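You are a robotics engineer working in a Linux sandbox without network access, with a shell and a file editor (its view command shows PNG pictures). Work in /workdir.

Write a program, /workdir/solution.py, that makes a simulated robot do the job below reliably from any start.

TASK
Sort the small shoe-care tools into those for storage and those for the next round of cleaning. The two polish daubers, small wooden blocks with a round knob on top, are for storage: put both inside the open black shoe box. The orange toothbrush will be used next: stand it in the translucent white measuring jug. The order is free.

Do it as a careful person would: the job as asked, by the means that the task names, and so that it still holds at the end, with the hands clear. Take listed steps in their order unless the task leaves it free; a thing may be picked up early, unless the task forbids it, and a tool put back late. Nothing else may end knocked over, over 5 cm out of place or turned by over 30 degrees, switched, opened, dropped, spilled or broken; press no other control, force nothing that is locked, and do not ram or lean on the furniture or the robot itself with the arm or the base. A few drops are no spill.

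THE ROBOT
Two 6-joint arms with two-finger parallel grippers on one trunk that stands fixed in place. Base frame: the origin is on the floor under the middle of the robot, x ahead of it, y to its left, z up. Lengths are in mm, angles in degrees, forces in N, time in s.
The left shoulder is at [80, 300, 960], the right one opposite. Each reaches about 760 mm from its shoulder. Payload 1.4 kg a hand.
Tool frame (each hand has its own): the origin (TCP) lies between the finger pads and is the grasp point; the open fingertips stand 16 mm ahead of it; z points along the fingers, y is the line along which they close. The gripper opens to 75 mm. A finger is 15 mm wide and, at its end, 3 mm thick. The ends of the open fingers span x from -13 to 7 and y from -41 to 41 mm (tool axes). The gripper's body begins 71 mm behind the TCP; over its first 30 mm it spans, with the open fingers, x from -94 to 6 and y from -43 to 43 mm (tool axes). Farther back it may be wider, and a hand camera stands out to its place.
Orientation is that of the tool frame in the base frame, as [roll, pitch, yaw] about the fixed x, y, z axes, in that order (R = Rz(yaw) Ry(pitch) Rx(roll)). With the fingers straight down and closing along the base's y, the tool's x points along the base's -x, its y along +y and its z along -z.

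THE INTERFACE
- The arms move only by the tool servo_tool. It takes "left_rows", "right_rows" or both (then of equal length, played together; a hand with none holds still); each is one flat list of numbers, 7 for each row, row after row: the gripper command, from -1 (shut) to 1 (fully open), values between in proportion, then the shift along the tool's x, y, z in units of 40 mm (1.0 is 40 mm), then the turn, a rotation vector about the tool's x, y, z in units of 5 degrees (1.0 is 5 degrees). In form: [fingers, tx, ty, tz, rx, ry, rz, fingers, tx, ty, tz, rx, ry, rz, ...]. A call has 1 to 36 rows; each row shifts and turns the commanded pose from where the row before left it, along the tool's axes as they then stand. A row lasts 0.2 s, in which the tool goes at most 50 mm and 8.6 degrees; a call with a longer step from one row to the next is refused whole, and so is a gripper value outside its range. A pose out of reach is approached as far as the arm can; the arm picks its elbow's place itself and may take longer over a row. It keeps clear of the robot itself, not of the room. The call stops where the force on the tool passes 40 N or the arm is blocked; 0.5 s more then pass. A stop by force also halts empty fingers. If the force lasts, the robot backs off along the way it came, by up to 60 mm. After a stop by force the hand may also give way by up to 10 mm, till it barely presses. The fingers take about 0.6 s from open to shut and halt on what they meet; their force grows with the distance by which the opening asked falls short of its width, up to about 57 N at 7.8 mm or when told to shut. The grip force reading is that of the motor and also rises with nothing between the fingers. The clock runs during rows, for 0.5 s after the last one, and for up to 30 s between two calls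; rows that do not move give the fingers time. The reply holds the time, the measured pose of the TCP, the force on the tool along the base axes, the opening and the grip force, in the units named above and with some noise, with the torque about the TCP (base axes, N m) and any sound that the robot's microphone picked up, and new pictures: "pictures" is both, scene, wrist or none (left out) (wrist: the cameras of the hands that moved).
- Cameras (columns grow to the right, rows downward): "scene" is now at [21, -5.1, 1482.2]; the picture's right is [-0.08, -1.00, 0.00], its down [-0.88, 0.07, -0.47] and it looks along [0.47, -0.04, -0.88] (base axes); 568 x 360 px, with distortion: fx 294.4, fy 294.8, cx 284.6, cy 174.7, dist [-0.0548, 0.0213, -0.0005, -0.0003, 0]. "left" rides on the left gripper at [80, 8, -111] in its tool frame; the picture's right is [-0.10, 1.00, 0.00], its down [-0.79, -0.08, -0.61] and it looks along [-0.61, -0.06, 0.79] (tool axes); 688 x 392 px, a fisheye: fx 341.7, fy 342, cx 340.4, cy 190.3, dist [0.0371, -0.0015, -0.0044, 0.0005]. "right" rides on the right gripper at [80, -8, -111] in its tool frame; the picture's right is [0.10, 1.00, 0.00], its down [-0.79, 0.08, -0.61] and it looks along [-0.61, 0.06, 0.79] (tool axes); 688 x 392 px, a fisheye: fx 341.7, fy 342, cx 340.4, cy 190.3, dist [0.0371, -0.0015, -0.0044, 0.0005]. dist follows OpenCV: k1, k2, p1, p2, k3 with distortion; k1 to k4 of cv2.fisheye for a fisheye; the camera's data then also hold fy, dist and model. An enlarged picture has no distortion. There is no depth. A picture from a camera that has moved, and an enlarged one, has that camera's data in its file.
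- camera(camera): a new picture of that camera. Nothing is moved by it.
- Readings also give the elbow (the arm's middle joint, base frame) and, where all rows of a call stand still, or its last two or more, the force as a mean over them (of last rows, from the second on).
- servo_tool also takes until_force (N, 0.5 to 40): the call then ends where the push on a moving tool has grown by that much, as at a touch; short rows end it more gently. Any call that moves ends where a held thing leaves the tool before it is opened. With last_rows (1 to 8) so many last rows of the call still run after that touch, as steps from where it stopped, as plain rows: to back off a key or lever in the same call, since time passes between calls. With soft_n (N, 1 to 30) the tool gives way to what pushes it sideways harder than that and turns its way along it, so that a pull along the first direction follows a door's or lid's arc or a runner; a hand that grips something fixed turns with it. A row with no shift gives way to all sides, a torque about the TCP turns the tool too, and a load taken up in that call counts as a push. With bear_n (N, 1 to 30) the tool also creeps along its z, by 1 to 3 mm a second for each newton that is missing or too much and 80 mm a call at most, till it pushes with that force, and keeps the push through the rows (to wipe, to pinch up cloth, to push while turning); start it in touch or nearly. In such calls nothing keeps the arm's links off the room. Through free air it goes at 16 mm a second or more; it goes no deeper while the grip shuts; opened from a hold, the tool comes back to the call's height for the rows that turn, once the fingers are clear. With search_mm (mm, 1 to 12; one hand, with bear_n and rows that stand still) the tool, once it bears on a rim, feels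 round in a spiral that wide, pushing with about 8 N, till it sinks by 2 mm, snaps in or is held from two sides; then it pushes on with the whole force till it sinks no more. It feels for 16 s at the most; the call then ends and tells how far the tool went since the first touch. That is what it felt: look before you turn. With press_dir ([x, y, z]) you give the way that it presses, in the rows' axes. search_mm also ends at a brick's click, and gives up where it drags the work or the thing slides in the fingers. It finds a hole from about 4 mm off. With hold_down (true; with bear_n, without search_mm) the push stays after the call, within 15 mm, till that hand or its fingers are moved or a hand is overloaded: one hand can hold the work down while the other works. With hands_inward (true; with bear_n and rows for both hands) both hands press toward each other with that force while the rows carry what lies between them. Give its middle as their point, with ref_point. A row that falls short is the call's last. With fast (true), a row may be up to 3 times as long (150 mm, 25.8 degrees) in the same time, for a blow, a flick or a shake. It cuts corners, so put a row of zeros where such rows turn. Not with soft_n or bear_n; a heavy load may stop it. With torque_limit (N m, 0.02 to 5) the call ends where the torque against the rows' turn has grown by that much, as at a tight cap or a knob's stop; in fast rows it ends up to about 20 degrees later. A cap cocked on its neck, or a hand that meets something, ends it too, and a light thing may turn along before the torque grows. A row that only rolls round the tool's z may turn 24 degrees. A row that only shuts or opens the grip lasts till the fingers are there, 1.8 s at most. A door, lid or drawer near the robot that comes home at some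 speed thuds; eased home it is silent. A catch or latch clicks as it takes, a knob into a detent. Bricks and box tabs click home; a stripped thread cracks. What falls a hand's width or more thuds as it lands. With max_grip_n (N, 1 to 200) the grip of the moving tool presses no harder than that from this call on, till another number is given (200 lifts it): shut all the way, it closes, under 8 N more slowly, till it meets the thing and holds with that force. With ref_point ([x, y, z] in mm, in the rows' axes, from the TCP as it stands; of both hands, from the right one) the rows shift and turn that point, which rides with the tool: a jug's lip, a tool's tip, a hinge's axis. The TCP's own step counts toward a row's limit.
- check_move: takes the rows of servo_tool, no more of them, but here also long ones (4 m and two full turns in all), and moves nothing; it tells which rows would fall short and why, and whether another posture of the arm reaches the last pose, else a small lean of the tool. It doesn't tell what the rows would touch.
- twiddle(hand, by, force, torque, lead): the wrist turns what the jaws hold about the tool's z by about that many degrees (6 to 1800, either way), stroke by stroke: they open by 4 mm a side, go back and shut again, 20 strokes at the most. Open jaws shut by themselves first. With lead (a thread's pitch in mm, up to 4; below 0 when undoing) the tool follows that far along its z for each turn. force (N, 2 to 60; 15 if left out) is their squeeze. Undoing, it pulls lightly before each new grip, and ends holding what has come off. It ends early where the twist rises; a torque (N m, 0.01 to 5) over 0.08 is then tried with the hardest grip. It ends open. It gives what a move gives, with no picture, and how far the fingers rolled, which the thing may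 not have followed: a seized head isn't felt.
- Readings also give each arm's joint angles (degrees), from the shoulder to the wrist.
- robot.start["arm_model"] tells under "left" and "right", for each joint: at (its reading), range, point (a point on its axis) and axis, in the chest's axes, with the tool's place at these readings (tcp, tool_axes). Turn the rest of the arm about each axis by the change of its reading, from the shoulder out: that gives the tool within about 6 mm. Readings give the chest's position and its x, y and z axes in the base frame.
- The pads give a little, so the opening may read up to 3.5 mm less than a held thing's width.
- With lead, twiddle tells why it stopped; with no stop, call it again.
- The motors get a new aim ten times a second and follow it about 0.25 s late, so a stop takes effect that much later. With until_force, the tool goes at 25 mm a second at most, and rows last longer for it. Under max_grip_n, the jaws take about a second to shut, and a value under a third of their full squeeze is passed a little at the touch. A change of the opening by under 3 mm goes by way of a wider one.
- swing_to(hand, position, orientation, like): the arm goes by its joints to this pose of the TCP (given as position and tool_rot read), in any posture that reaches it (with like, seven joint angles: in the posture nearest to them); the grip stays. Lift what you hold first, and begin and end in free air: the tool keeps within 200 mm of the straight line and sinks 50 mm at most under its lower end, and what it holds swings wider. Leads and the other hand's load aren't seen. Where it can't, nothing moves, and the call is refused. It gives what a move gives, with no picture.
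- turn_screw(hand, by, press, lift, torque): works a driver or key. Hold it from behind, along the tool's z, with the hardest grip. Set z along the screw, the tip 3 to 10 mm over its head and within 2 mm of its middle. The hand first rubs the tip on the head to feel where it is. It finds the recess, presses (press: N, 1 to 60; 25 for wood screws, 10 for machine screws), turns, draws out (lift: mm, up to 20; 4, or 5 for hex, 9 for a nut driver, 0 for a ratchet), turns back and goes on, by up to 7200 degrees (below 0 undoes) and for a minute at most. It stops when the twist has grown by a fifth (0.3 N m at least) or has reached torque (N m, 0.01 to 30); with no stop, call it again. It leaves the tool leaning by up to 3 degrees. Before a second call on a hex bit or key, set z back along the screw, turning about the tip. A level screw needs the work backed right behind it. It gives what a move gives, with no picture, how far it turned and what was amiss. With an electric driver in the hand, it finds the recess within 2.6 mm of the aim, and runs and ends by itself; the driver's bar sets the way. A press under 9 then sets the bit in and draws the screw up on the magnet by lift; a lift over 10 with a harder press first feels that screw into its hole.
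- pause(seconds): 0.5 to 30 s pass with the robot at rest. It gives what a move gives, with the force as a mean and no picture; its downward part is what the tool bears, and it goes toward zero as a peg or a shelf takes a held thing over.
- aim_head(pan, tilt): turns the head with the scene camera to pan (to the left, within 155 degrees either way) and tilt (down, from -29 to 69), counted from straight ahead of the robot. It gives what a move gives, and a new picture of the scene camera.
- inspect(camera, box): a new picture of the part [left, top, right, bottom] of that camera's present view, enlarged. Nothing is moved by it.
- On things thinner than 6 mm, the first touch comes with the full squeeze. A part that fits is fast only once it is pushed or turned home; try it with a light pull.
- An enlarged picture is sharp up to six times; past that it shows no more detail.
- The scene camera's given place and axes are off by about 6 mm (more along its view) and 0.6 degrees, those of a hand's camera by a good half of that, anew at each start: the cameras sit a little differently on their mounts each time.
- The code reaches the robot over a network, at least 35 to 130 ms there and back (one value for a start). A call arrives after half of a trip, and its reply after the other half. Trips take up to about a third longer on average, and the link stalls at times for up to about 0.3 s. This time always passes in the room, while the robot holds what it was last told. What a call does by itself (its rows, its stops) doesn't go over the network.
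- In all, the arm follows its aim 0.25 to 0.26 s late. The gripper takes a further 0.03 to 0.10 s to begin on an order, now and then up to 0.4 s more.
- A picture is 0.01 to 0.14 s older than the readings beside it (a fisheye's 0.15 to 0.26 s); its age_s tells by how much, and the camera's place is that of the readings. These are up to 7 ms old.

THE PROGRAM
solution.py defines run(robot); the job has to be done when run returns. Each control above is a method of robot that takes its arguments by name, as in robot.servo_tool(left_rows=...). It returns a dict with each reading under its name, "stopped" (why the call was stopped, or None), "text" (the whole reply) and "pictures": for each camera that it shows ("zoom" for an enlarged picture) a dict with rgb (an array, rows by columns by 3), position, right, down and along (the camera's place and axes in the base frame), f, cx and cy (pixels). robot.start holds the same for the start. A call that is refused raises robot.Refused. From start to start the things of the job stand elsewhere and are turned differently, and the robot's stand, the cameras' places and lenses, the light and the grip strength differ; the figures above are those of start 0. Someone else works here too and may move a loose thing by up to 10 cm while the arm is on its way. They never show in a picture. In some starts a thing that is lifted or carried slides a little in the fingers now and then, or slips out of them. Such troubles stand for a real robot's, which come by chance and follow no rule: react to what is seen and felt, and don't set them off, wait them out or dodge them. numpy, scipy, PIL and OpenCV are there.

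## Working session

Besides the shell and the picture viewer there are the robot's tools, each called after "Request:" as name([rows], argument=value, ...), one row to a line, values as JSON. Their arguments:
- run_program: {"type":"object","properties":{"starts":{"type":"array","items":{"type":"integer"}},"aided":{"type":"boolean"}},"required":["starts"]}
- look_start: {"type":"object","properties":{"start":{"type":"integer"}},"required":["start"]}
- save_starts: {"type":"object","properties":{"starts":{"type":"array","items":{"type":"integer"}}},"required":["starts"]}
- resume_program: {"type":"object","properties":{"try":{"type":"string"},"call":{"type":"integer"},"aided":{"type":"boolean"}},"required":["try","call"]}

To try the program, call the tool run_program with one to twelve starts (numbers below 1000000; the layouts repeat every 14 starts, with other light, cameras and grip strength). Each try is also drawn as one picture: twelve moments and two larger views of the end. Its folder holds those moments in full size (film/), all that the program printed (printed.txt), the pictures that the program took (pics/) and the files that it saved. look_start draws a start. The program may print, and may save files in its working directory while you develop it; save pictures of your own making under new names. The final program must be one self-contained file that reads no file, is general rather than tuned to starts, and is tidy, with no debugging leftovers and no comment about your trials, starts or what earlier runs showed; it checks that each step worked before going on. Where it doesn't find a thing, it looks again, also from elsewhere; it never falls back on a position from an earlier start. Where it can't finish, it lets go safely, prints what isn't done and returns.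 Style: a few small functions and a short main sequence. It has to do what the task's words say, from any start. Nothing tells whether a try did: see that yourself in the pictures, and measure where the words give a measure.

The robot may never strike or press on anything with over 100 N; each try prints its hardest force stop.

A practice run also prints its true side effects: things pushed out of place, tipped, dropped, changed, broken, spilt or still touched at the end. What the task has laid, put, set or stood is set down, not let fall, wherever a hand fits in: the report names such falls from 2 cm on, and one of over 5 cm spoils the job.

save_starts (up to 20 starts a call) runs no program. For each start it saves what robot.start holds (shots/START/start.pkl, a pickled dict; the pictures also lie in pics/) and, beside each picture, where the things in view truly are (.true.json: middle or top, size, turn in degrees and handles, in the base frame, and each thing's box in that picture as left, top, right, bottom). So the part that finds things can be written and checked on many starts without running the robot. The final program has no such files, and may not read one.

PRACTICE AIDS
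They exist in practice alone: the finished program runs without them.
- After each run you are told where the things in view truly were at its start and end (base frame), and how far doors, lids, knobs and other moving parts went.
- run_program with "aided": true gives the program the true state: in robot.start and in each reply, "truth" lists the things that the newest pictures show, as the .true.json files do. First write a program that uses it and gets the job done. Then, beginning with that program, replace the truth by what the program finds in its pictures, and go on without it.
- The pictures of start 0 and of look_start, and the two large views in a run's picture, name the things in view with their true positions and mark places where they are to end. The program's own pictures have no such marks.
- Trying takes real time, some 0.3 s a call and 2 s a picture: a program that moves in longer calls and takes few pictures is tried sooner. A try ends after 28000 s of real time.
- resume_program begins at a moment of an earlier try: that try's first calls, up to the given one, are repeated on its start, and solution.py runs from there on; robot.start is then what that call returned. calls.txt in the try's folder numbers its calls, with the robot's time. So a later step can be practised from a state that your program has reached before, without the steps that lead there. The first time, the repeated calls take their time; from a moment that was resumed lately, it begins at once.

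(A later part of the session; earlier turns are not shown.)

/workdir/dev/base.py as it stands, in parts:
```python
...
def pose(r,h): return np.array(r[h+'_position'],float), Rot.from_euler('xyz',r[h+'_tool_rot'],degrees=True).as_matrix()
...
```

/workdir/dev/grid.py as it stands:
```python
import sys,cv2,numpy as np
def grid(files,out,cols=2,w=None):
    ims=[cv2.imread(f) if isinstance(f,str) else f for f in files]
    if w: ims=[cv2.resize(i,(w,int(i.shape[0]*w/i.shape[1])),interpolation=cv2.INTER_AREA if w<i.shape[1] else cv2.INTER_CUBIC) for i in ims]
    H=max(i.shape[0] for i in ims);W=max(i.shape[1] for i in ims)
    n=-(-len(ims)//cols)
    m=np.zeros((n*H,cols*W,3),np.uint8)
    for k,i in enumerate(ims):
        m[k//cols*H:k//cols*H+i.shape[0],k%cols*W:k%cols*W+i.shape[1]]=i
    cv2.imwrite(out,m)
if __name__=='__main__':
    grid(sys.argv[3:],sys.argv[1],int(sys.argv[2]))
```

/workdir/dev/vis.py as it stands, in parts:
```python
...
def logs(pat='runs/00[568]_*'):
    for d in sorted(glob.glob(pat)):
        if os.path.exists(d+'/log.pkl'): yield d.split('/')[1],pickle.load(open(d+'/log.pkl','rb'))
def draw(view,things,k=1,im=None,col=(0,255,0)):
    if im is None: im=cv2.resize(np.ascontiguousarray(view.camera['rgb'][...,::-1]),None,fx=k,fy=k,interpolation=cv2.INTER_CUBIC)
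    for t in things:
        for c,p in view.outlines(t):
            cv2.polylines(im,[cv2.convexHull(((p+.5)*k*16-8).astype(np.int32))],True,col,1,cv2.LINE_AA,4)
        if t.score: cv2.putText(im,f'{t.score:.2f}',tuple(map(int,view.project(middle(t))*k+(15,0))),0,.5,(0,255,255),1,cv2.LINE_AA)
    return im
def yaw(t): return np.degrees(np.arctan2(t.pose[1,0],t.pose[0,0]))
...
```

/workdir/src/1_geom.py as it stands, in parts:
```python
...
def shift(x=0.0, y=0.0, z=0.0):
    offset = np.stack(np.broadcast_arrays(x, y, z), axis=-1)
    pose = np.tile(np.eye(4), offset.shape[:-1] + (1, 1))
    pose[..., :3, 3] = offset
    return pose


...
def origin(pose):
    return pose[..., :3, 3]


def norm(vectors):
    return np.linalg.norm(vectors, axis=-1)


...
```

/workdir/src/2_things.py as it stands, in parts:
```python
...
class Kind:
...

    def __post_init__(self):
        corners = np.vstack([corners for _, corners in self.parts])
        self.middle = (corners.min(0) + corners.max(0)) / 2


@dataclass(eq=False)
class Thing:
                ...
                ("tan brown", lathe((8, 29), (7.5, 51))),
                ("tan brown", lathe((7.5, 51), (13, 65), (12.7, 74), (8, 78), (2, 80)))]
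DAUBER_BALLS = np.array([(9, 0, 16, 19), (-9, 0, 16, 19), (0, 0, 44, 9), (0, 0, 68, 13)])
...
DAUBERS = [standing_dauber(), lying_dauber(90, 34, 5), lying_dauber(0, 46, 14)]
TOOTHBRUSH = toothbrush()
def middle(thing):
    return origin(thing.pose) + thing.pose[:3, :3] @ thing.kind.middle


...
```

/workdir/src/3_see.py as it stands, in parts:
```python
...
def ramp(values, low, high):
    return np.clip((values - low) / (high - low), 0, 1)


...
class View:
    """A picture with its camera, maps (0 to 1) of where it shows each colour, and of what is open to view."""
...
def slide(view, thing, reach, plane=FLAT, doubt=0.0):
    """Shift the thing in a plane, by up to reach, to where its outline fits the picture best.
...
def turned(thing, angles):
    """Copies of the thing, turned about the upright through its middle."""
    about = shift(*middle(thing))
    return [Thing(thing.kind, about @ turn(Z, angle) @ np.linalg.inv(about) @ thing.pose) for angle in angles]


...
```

View /workdir/dev/v.png

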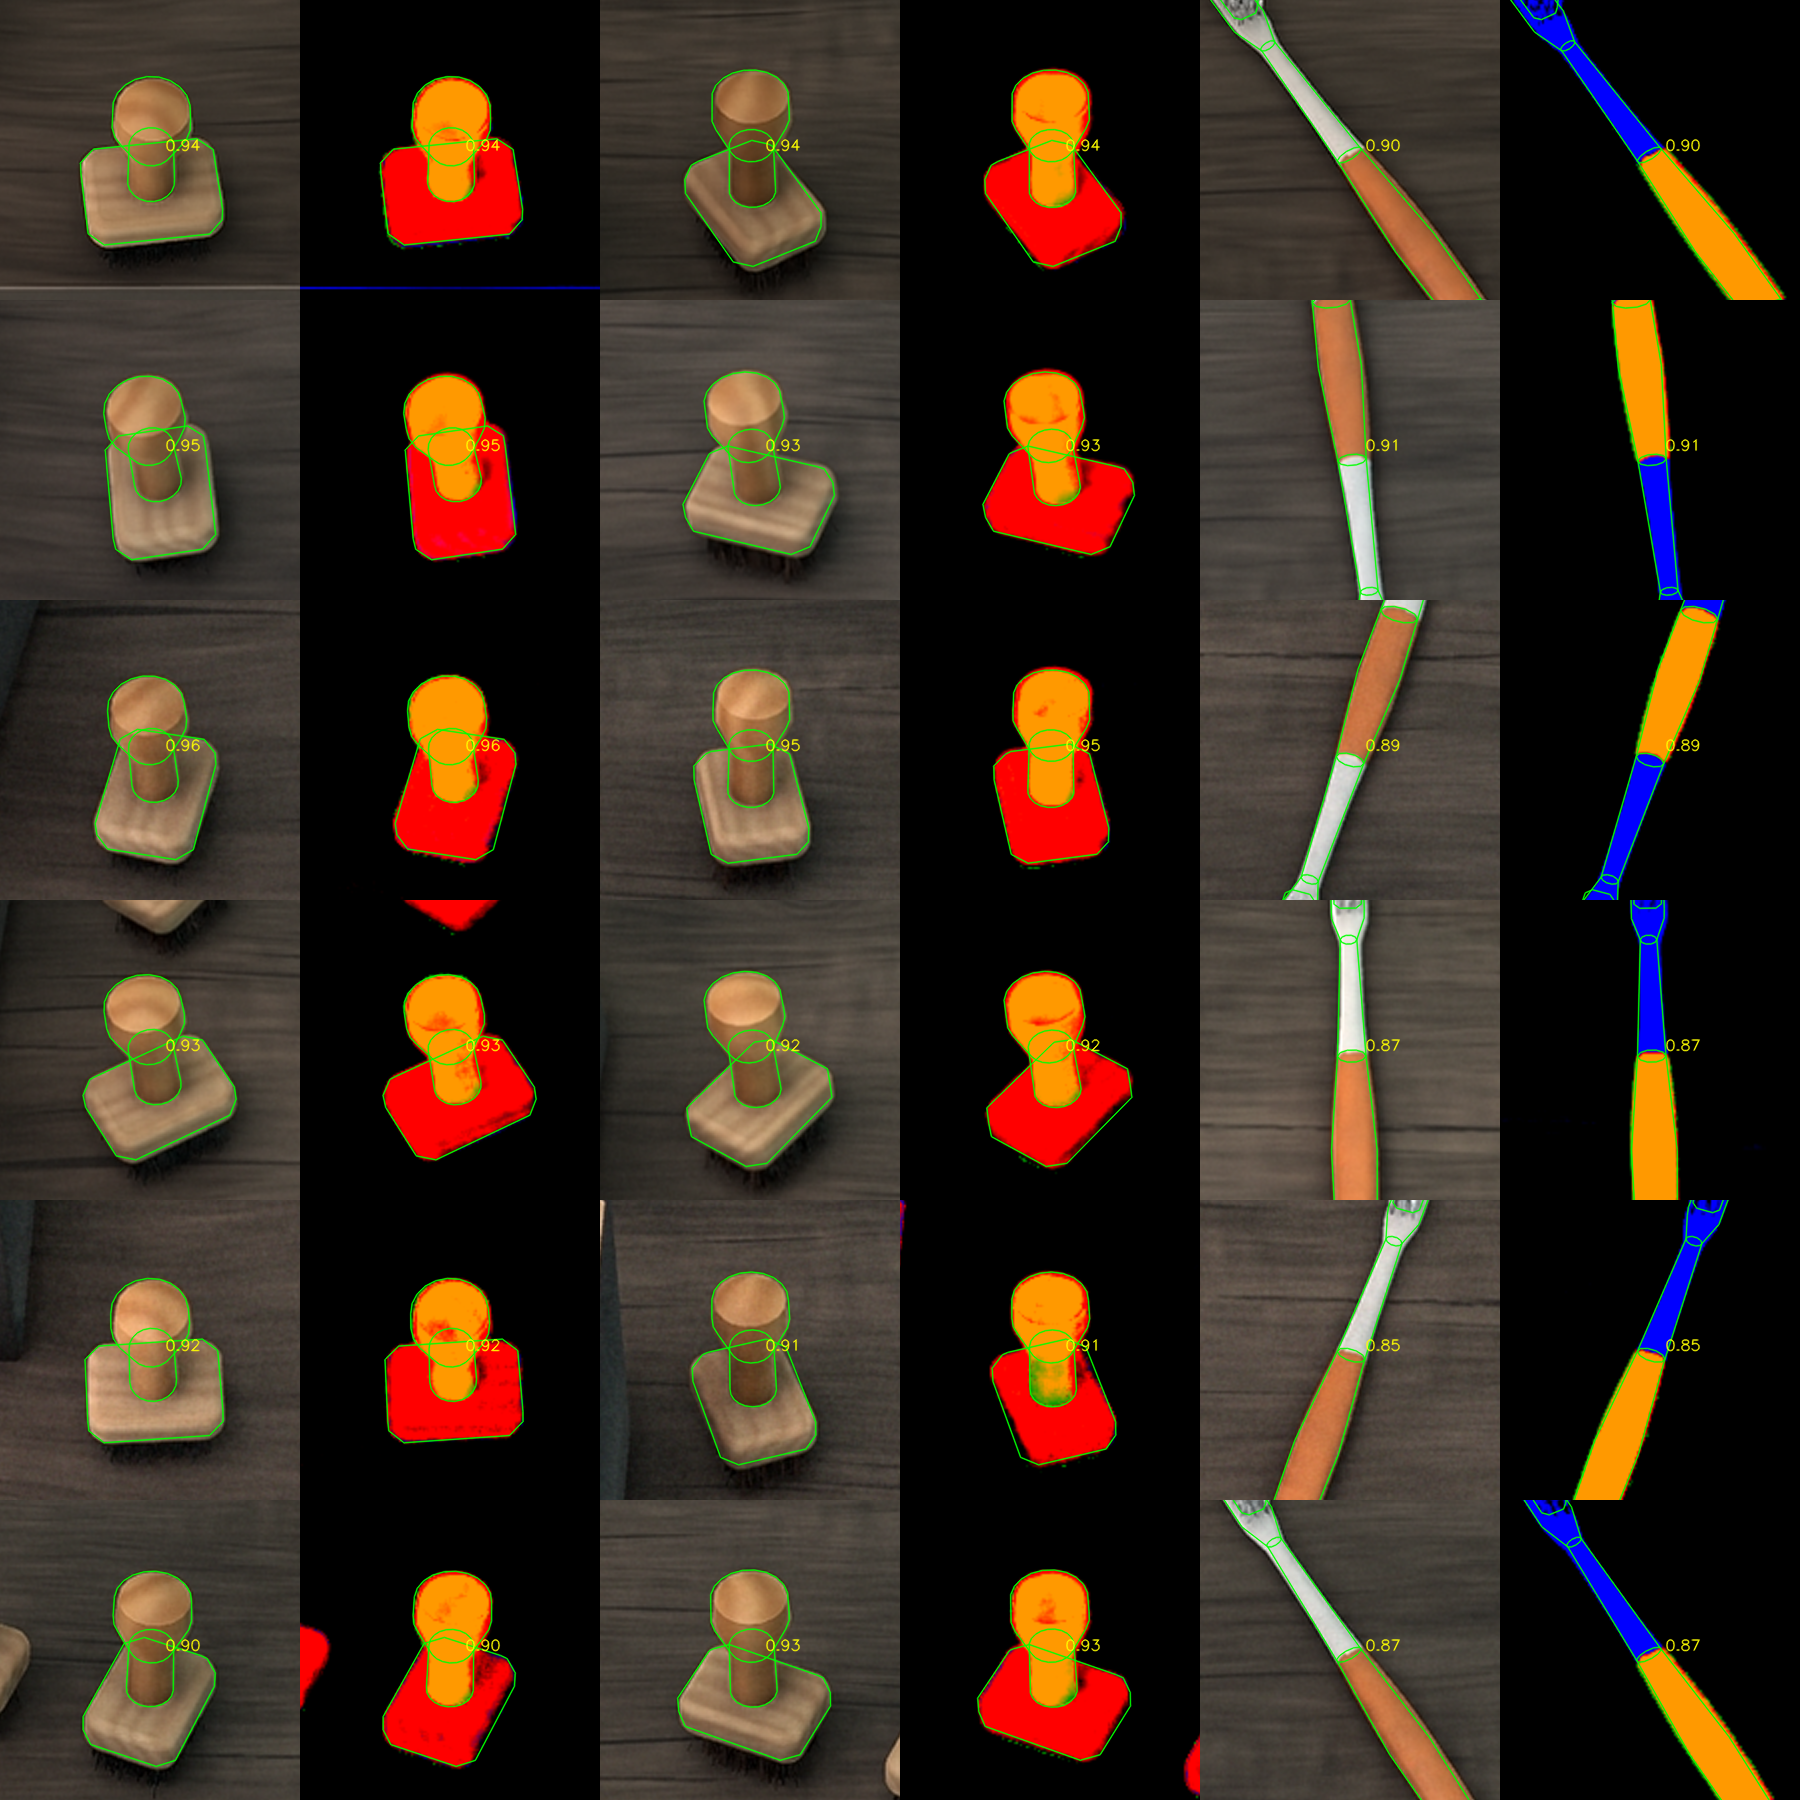

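```bash
cd /workdir && python3 - <<'E'
s=open('/workdir/src/2_things.py').read()
s=s.replace('(13, 65), (12.7, 74), (8, 78), (2, 80)','(13, 66), (11.5, 77), (2, 80)')
open('/workdir/src/2_things.py','w').write(s)
s=open('/workdir/src/3_see.py').read()
s+='''

def sight(view, thing, grip):
    """The thing as the hand's camera sees it, near where it is expected."""
    kind = replace(thing.kind, middle=origin(grip))
    expected = best = Thing(kind, thing.pose)
    for reach, depth, angle in ((40, 8, kind.step / 2), (8, 5, kind.step / 4), (4, 2.5, kind.step / 8)):
        ray = (middle(best) - view.eye) / norm(middle(best) - view.eye)
        across = np.linalg.svd(ray[None])[2][1:]
        options = [slide(view, Thing(kind, shift(*(way * depth * ray)) @ copy.pose), reach, across, reach / 300)
                   for copy in turned(best, (0, -angle, angle)) for way in (0, -1, 1)]
        best = max(options, key=lambda option: option.score - (norm(middle(option) - middle(expected)) / 60) ** 2)
    return replace(best, kind=thing.kind)
'''
open('/workdir/src/3_see.py','w').write(s)
s=open('/workdir/src/2_things.py').read()
s=s.replace('''
    def __post_init__(self):
        corners = np.vstack([corners for _, corners in self.parts])
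        self.middle = (corners.min(0) + corners.max(0)) / 2
''','''    middle: np.ndarray = None  # of its extent, unless given

    def __post_init__(self):
        if self.middle is None:
            corners = np.vstack([corners for _, corners in self.parts])
            self.middle = (corners.min(0) + corners.max(0)) / 2
''')
open('/workdir/src/2_things.py','w').write(s)
E
cat > dev/t4.py <<'E'
exec(open('dev/vis.py').read())
ims=[]
K=sys.argv[1]
for n,L in logs('runs/008*'):
  for i,e in enumerate(L):
    if e['label']!='hover' or e['kind']!=K: continue
    kind=TOOTHBRUSH if K=='toothbrush' else DAUBERS[0]
    out=[]
    for f in [e]+[x for x in L[i+1:i+2] if x['label']=='at']:
        v=View(f['wrist']); th=Thing(kind,e['pose']); t0=time.time()
        t=sight(v,th,e['grip']); d=origin(t.pose@e['grip'])-origin(th.pose@e['grip'])
        ray=origin(th.pose@e['grip'])-v.eye; ray/=norm(ray)
        out.append(f"{t.score:.2f} base{d} tool{d@f['tool'][:3,:3]} ray {d@ray:.0f} yaw {(yaw(t)-yaw(th)+180)%360-180:.0f} |")
        if f is e:
            im=draw(v,[th],1,None,(255,0,255)); ims.append(draw(v,[t],1,im)[:260,200:500])
    print(len(ims)-1,n[9:],f'{time.time()-t0:.1f}',*out,f"z {f['tool'][2,3]-(e['pose']@e['grip'])[2,3]:.0f}")
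grid(ims,'dev/v.png',6)
E
python3 dev/t4.py dauber
```

```text
0 14 0.3 0.95 base[ 2.7  3.7 -2.2] tool[-1.   4.3  2.5] ray 2 yaw 0 | 0.96 base[ 5.3  1.6 -3.3] tool[-3.8  3.1  4.3] ray 5 yaw 0 | z 3
1 14 0.4 0.75 base[ 5.3  1.8 -1.4] tool[-1.6  0.9  5.4] ray 6 yaw -6 | 0.86 base[ 5.7  1.7 -3.1] tool[-0.3  0.8  6.7] ray 6 yaw 0 | z -0
2 15 0.4 0.57 base[-0.2  0.5  0. ] tool[-0.1  0.5  0. ] ray -0 yaw -11 | 0.63 base[0.1 0.  0.4] tool[-0.3 -0.  -0.2] ray 0 yaw -6 | z -2
3 15 0.3 0.98 base[ 3.5  0.9 -1.4] tool[2.7 2.4 1.4] ray -0 yaw 0 | 0.96 base[ 3.  -0.2 -1.2] tool[1.4 2.6 1.2] ray -0 yaw 0 | z 3
4 16 0.4 0.71 base[-4.1 -6.7 -4. ] tool[-6.2 -2.3  5.8] ray 8 yaw 0 | 0.30 base[-2.6 -5.4 -5.4] tool[-4.3 -1.2  6.7] ray 8 yaw -11 | z -1
5 16 0.4 0.89 base[ 4.6 -8.5  3.2] tool[-6.4 -5.6  5.6] ray 8 yaw -6 | 0.65 base[  8.7 -10.1   4.2] tool[-9.3 -5.3  9. ] ray 13 yaw -17 | z -0
6 17 0.4 0.84 base[ 5.3  5.7 -5.3] tool[-0.1  2.1  9.2] ray 8 yaw 11 | 0.70 base[ 7.2  8.9 -4.1] tool[-3.   3.9 11.1] ray 10 yaw 28 | z 1
7 17 0.4 0.50 base[-4.2 -4.4 -4.2] tool[-1.4 -5.1  5.2] ray 5 yaw 28 | 0.11 base[ 3.6  1.7 -1.9] tool[1.6 3.9 1.4] ray 0 yaw 34 | z 3
8 20 0.3 0.94 base[  0.7 -12.8  -1.8] tool[-12.2   2.7   3. ] ray 8 yaw 0 | 0.91 base[ -1.4 -15.8   0.2] tool[-15.7   1.1   1.5] ray 10 yaw -6 | z -1
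9 20 0.4 0.62 base[ 1.8 -0.3  4.4] tool[-4.  -1.8 -1.9] ray -0 yaw 0 | 0.59 base[ 2.5 -1.4  4.7] tool[-3.9 -2.9 -2.6] ray 0 yaw 6 | z 0
10 20 0.4 0.77 base[ 4.2 -6.1 14.3] tool[-12.8  -7.1  -6.6] ray -0 yaw 6 | 0.85 base[ 4.  -4.9 13.8] tool[-12.5  -6.1  -6. ] ray 3 yaw 0 | z 2
11 22 0.4 0.80 base[ 5.6 -7.5 13.3] tool[-14.3  -6.3  -4.6] ray 2 yaw 6 | 0.69 base[ 6.5 -5.5 12.3] tool[-14.   -4.2  -3.5] ray 5 yaw 6 | z 1
12 22 0.5 0.31 base[-15.9  -0.8  -9.2] tool[11.5 14.2 -1.7] ray -6 yaw 11 | 0.33 base[-12.4  -3.4  -6.2] tool[ 9.4  9.9 -4. ] ray -8 yaw -11 | z 1
13 22 0.4 0.18 base[ 4.7 -3.2  5.6] tool[-7.4 -2.9 -0.4] ray 3 yaw 22 | 0.25 base[-11.4   9.1 -21.5] tool[23.7  8.4  6.8] ray -8 yaw 28 | z 2
14 22 0.4 0.94 base[  5.7 -11.5  13.1] tool[-16.7  -7.1  -2.5] ray 5 yaw 0 | 0.87 base[  5.7 -10.8  11.6] tool[-15.4  -6.5  -1.7] ray 8 yaw 6 | z 1
15 23 0.4 0.79 base[ 2.9 -0.  -9.6] tool[ 5.2 -0.   8.6] ray 5 yaw 0 | 0.91 base[12.1  0.3 -8.5] tool[-1.9  0.4 14.7] ray 13 yaw 6 | z -0
16 23 0.4 0.94 base[ -1.6  -0.5 -11.9] tool[ 7.1 -1.5  9.6] ray 5 yaw 0 | 0.95 base[ 0.8 -2.6 -8.7] tool[ 2.8 -1.4  8.5] ray 5 yaw 0 | z 2
17 24 0.4 0.64 base[ -1.5 -10.7  -1.1] tool[ 6.8 -6.  -6. ] ray -8 yaw 0 | 0.65 base[-2.7 -8.6  0.7] tool[ 4.9 -3.8 -6.6] ray -8 yaw -6 | z 3
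18 24 0.4 0.71 base[ -2.7 -11.5   7.2] tool[ -2.7  -8.5 -10.6] ray -8 yaw 6 | 0.58 base[-0.1 -7.6  7.4] tool[-4.7 -6.5 -6.9] ray -2 yaw 0 | z -0
19 25 0.4 0.67 base[-0.  -8.6  7.3] tool[-8.5 -7.4 -1.2] ray 3 yaw -6 | 0.57 base[  3.2 -10.2   6.6] tool[-10.2  -7.    2.1] ray 8 yaw -6 | z 2
20 25 0.4 0.82 base[  0.4 -10.2   1.3] tool[ -0.9 -10.2  -1. ] ray -0 yaw 6 | 0.82 base[ 0.5 -5.7  2. ] tool[-1.4 -5.8 -1.4] ray -0 yaw 0 | z 0
21 26 0.4 0.46 base[ 3.3 -2.2  1.7] tool[-2.8 -3.   1.2] ray 2 yaw 0 | 0.37 base[ 5.1 -0.4  3. ] tool[-5.1 -1.8  2.4] ray 5 yaw 0 | z 2
22 26 0.4 0.93 base[ 4.4 -5.4 -1.1] tool[-4.  -4.3  3.9] ray 6 yaw 0 | 0.89 base[ 4.4 -2.6 -1.1] tool[-3.5 -1.6  3.6] ray 5 yaw 0 | z 2
23 27 0.4 0.94 base[ 6.1 -2.3  1.7] tool[-5.7 -1.1  3.3] ray 6 yaw 0 | 0.95 base[ 8.7 -0.3  2.7] tool[-8.   1.3  4.2] ray 8 yaw 0 | z 0
24 27 0.3 0.97 base[ 4.2 -5.6 -0.8] tool[-6.4 -0.   3. ] ray 5 yaw 0 | 0.95 base[ 3.7 -8.5 -1.1] tool[-8.3 -2.2  3.8] ray 8 yaw 0 | z 3
25 32 0.4 0.58 base[ 3.9 -6.3 -0.2] tool[-5.3 -4.3  2.9] ray 5 yaw 0 | -0.00 base[-0. -0.  0.] tool[ 0. -0. -0.] ray -0 yaw 39 | z 1
26 32 0.4 0.97 base[-2.9 -2.9 -0.9] tool[-4.1  0.7  0.9] ray 2 yaw 0 | 0.78 base[-2.1 -2.2  2.1] tool[-3.   0.5 -2.1] ray -0 yaw 0 | z 1
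```

View /workdir/dev/v.png

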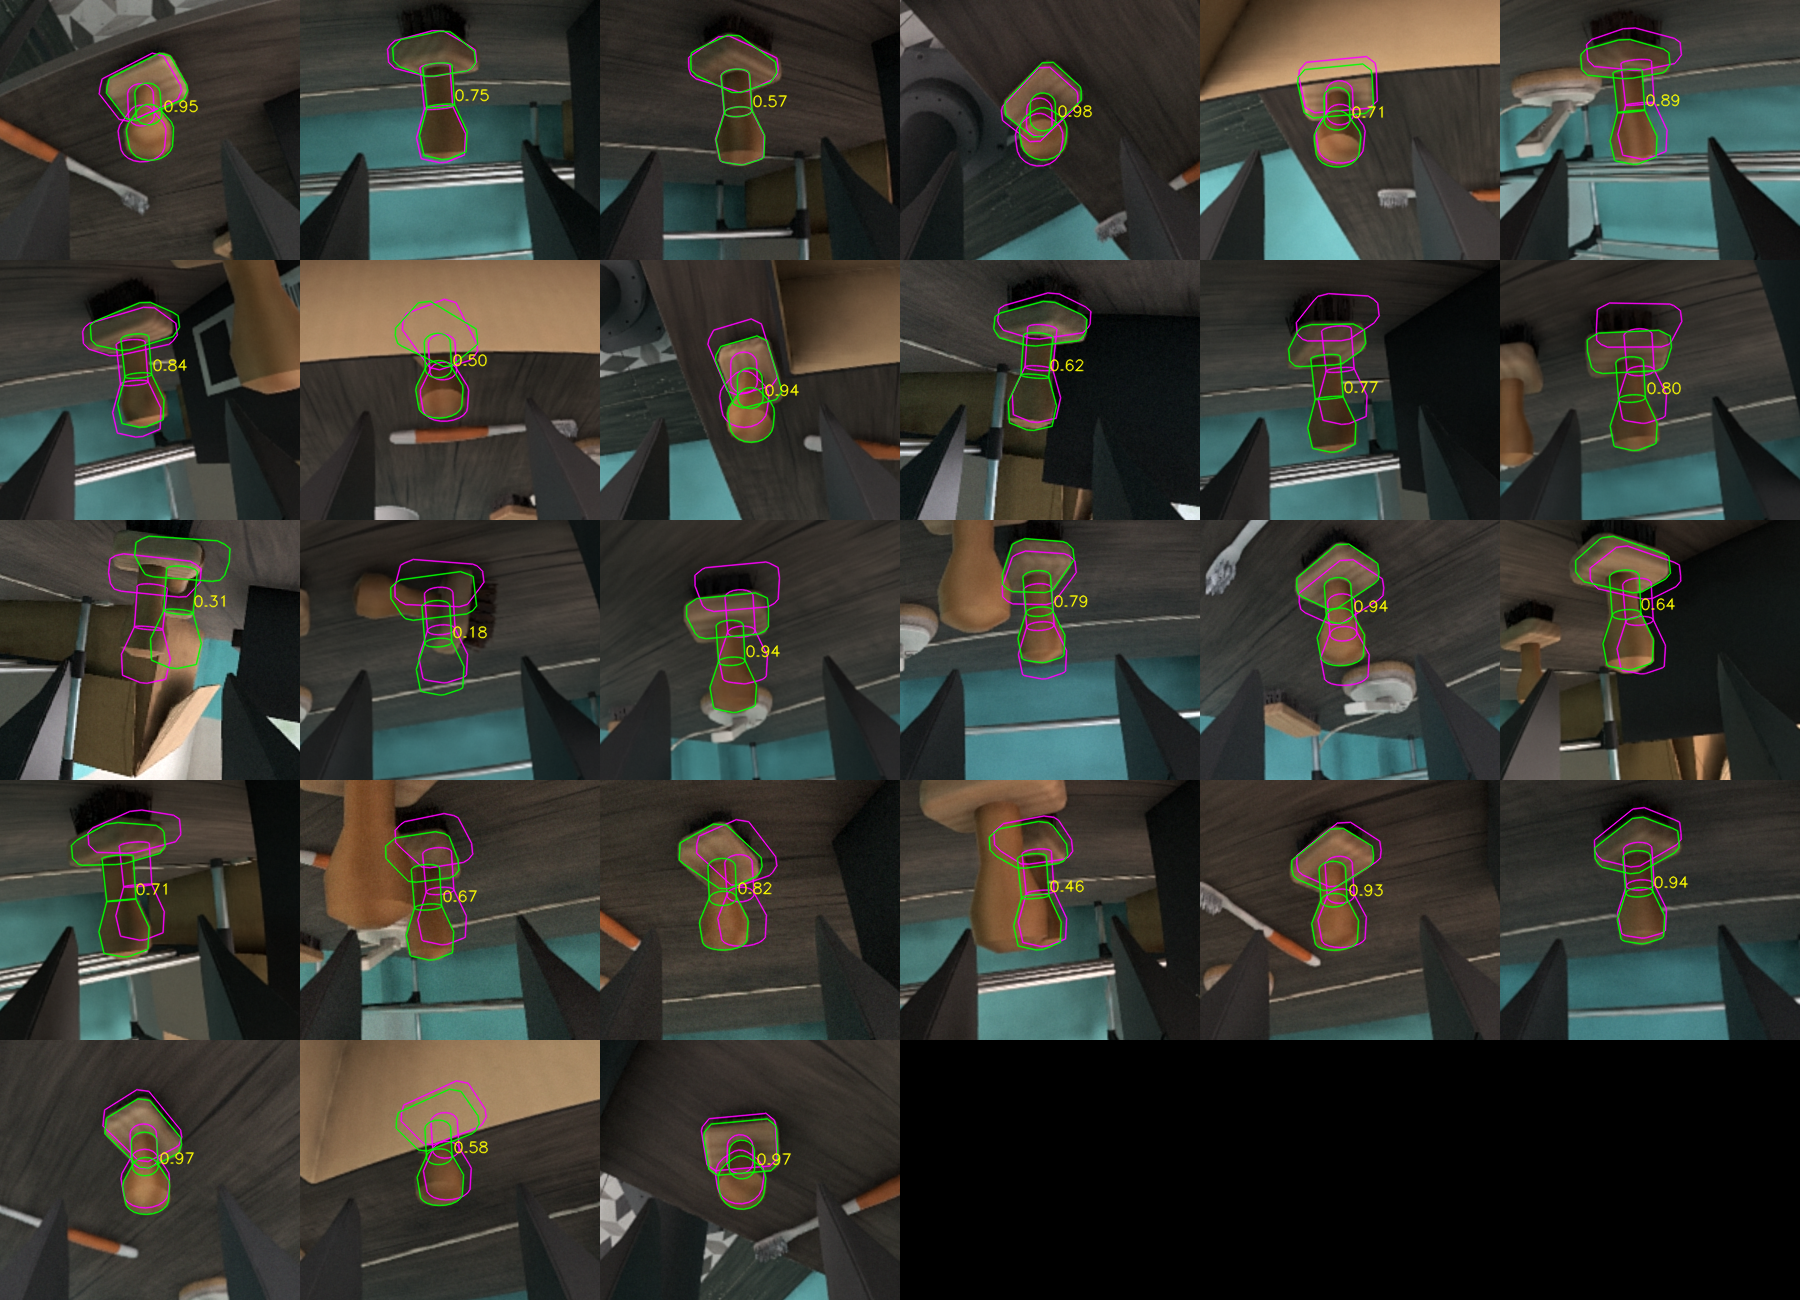

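```bash
cd /workdir && python3 dev/t4.py toothbrush; grep -h "sank" runs/008_start{14,15,16,17}/trace.txt | head -30; cat > dev/t5.py <<'E'
exec(open('dev/vis.py').read())
H=[e for n,L in logs('runs/008*') for e in L if e['label']=='hover' and e['kind']=='dauber']
ims=[]
for i in (12,9,2,21):
    v=View(H[i]['wrist']); r,g,b=np.moveaxis(v.logs,-1,0)
    for im in (np.clip(v.camera['rgb'][...,::-1]*2.,0,255),np.dstack([v.colours['white'],v.colours['brown']*.6,v.colours['tan']])*255,np.dstack([ramp(r-b,0,.7)]*3)*255):
        ims.append(im.astype(np.uint8)[:220,230:460])
grid(ims,'dev/v1.png',6,300)
E
python3 dev/t5.py
```

```text
0 14 0.3 0.00 base[0. 0. 0.] tool[-0.  0.  0.] ray 0 yaw -2 | z 55
1 14 0.5 0.84 base[ 2.5  5.4 -6.6] tool[-3.1  4.2  7.2] ray 8 yaw 2 | 0.74 base[ 3.8  3.3 -2.7] tool[-4.   1.3  3.8] ray 6 yaw 2 | z 2
2 14 0.4 0.88 base[ 1.1  3.  -5.1] tool[-3.1 -3.   4.3] ray 5 yaw 1 | 0.78 base[ 3.1  1.5 -6.1] tool[-1.2 -3.2  6.2] ray 5 yaw 0 | z -0
3 15 0.2 0.66 base[ 2.6  7.9 11.4] tool[-10.8   7.6  -5. ] ray 0 yaw -2 | 0.50 base[ 1.2  5.9 10. ] tool[-8.6  5.7 -5.4] ray 1 yaw -2 | z 8
4 16 0.2 0.74 base[ 2.9 -1.8 -6.6] tool[ 2.7 -0.8  6.9] ray 5 yaw -1 | 0.48 base[ 3.8 -3.5 -5.2] tool[ 0.8 -2.2  6.9] ray 5 yaw -1 | z -2
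5 17 0.3 0.80 base[13.7 11.7 10.3] tool[-16.3  12.8  -0.2] ray 8 yaw -1 | 0.76 base[10.3  5.2  9.9] tool[-13.6   6.4  -2.2] ray 6 yaw 0 | z 11
6 17 0.4 0.86 base[ 5.5 10.7 -1.2] tool[ 4.8 10.   4.8] ray 2 yaw -1 | 0.80 base[ 3.4  8.4 -2.6] tool[3.8 6.9 5.2] ray 2 yaw -1 | z 6
7 20 0.4 0.90 base[ 3.5 -2.9 -7.2] tool[-3.2 -2.6  7.4] ray 8 yaw -1 | 0.86 base[ 5.1 -4.1 -5.8] tool[-5.3 -3.   6.2] ray 8 yaw -1 | z 2
8 20 0.4 0.90 base[ 0.   3.1 -2.5] tool[-2.8 -2.5  1.5] ray 2 yaw -1 | 0.79 base[ 3.9  0.5 -6.3] tool[-0.2 -2.9  6.8] ray 5 yaw -1 | z -3
9 22 0.3 -0.00 base[-0.4 -0.2 -0.3] tool[ 0.5 -0.   0.2] ray -0 yaw 9 | z 52
10 22 0.4 0.86 base[-3.8 -2.7 -6.6] tool[ 5.4 -1.1  5.9] ray 3 yaw -1 | 0.86 base[ 4.7  2.5 -9.5] tool[-3.9  0.4 10.2] ray 10 yaw 0 | z -3
11 22 0.4 0.85 base[  2.1 -14.3  -2.6] tool[11.1  5.4  7.9] ray 2 yaw 0 | 0.70 base[  5.2 -13.6  -5.2] tool[11.   2.2 10.6] ray 2 yaw 0 | z -2
12 23 0.4 0.86 base[-1.5  5.9 -0.2] tool[ 5.3 -1.6  2.6] ray -0 yaw 0 | 0.79 base[-2.5  8.5 -4.5] tool[ 5.8 -2.6  7.6] ray 2 yaw -1 | z -1
13 24 0.2 0.92 base[  2.2 -15.    5.2] tool[ -4.8 -15.   -3.2] ray -0 yaw -1 | 0.73 base[ 3.8 -9.3  2.9] tool[-4.9 -9.3 -0.3] ray 3 yaw -2 | z 6
14 24 0.4 0.91 base[-2.9  6.4  2.1] tool[ 7.1 -1.8  0.8] ray -3 yaw 1 | 0.82 base[-2.3  9.4 -4.6] tool[ 6.9 -0.7  8.1] ray 2 yaw 1 | z -3
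15 25 0.1 0.18 base[ 6.2 -9.3  2.2] tool[ -4.2 -10.6   1.3] ray 2 yaw -8 | z 38
16 25 0.2 0.58 base[ 3.4  2.6 13.3] tool[-12.6   1.2  -5.8] ray 0 yaw 1 | 0.39 base[0.2 4.4 9. ] tool[-7.8  4.1 -4.9] ray 1 yaw 2 | z 6
17 26 0.2 0.74 base[ 3.5 -1.4  2. ] tool[-3.7 -1.8  1.1] ray 3 yaw 4 | 0.45 base[ 1.2 -4.7  3.5] tool[-3.  -4.9 -1.9] ray 0 yaw 5 | z -1
18 27 0.2 0.72 base[0.6 1.8 2.5] tool[-2.2  1.8 -1.2] ray -0 yaw -1 | 0.48 base[-2.5  1.5  0.9] tool[ 0.9  1.5 -2.5] ray -3 yaw -2 | z 2
19 32 0.2 0.87 base[  9.  -21.5   0.6] tool[16.4 15.2  6.5] ray -0 yaw 0 | z 52
20 32 0.5 0.89 base[ 2.8 -8.4  4.1] tool[-8.7 -4.1 -1.1] ray 3 yaw 0 | 0.68 base[-0.9 -9.3  4.8] tool[-7.1 -7.3 -2.5] ray 2 yaw 1 | z 2
21 32 0.4 0.91 base[  7.6 -19.    0.5] tool[12.4 15.5  4.9] ray -0 yaw 1 | 0.68 base[ 11.6 -14.8  -4.4] tool[12.4 10.3 10.6] ray 2 yaw 0 | z -4
sank 16.800000000000068 below nominal 0.1678208690551628
sank 7.5 below nominal -4.028203230275494
sank 9.199999999999932 below nominal -2.032839131271203
sank 10.200000000000045 below nominal -6.832839131271157
sank 15.799999999999955 below nominal 0.12190911878337829
sank 20.0 below nominal 0.4384265967526062
sank 16.799999999999955 below nominal 1.0005050633883457
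sank 13.799999999999955 below nominal -1.5
sank 5.0 below nominal -8.377824542770213
sank 24.100000000000023 below nominal 6.374377479273676
sank 18.899999999999977 below nominal 2.4338926814454
sank 20.700000000000045 below nominal 6.748004808055839
sank 15.800000000000068 below nominal 1.7221754572298096
sank 21.600000000000023 below nominal 5.774377479273653
sank 14.399999999999977 below nominal -3.3988474687544112
sank 15.100000000000023 below nominal -2.7351658904619853
sank 4.2999999999999545 below nominal -10.94184544657287
sank 15.899999999999977 below nominal -3.041845446572893
sank 2.1000000000000227 below nominal -6.225071628832779
sank 11.700000000000045 below nominal -4.662471081605986
```

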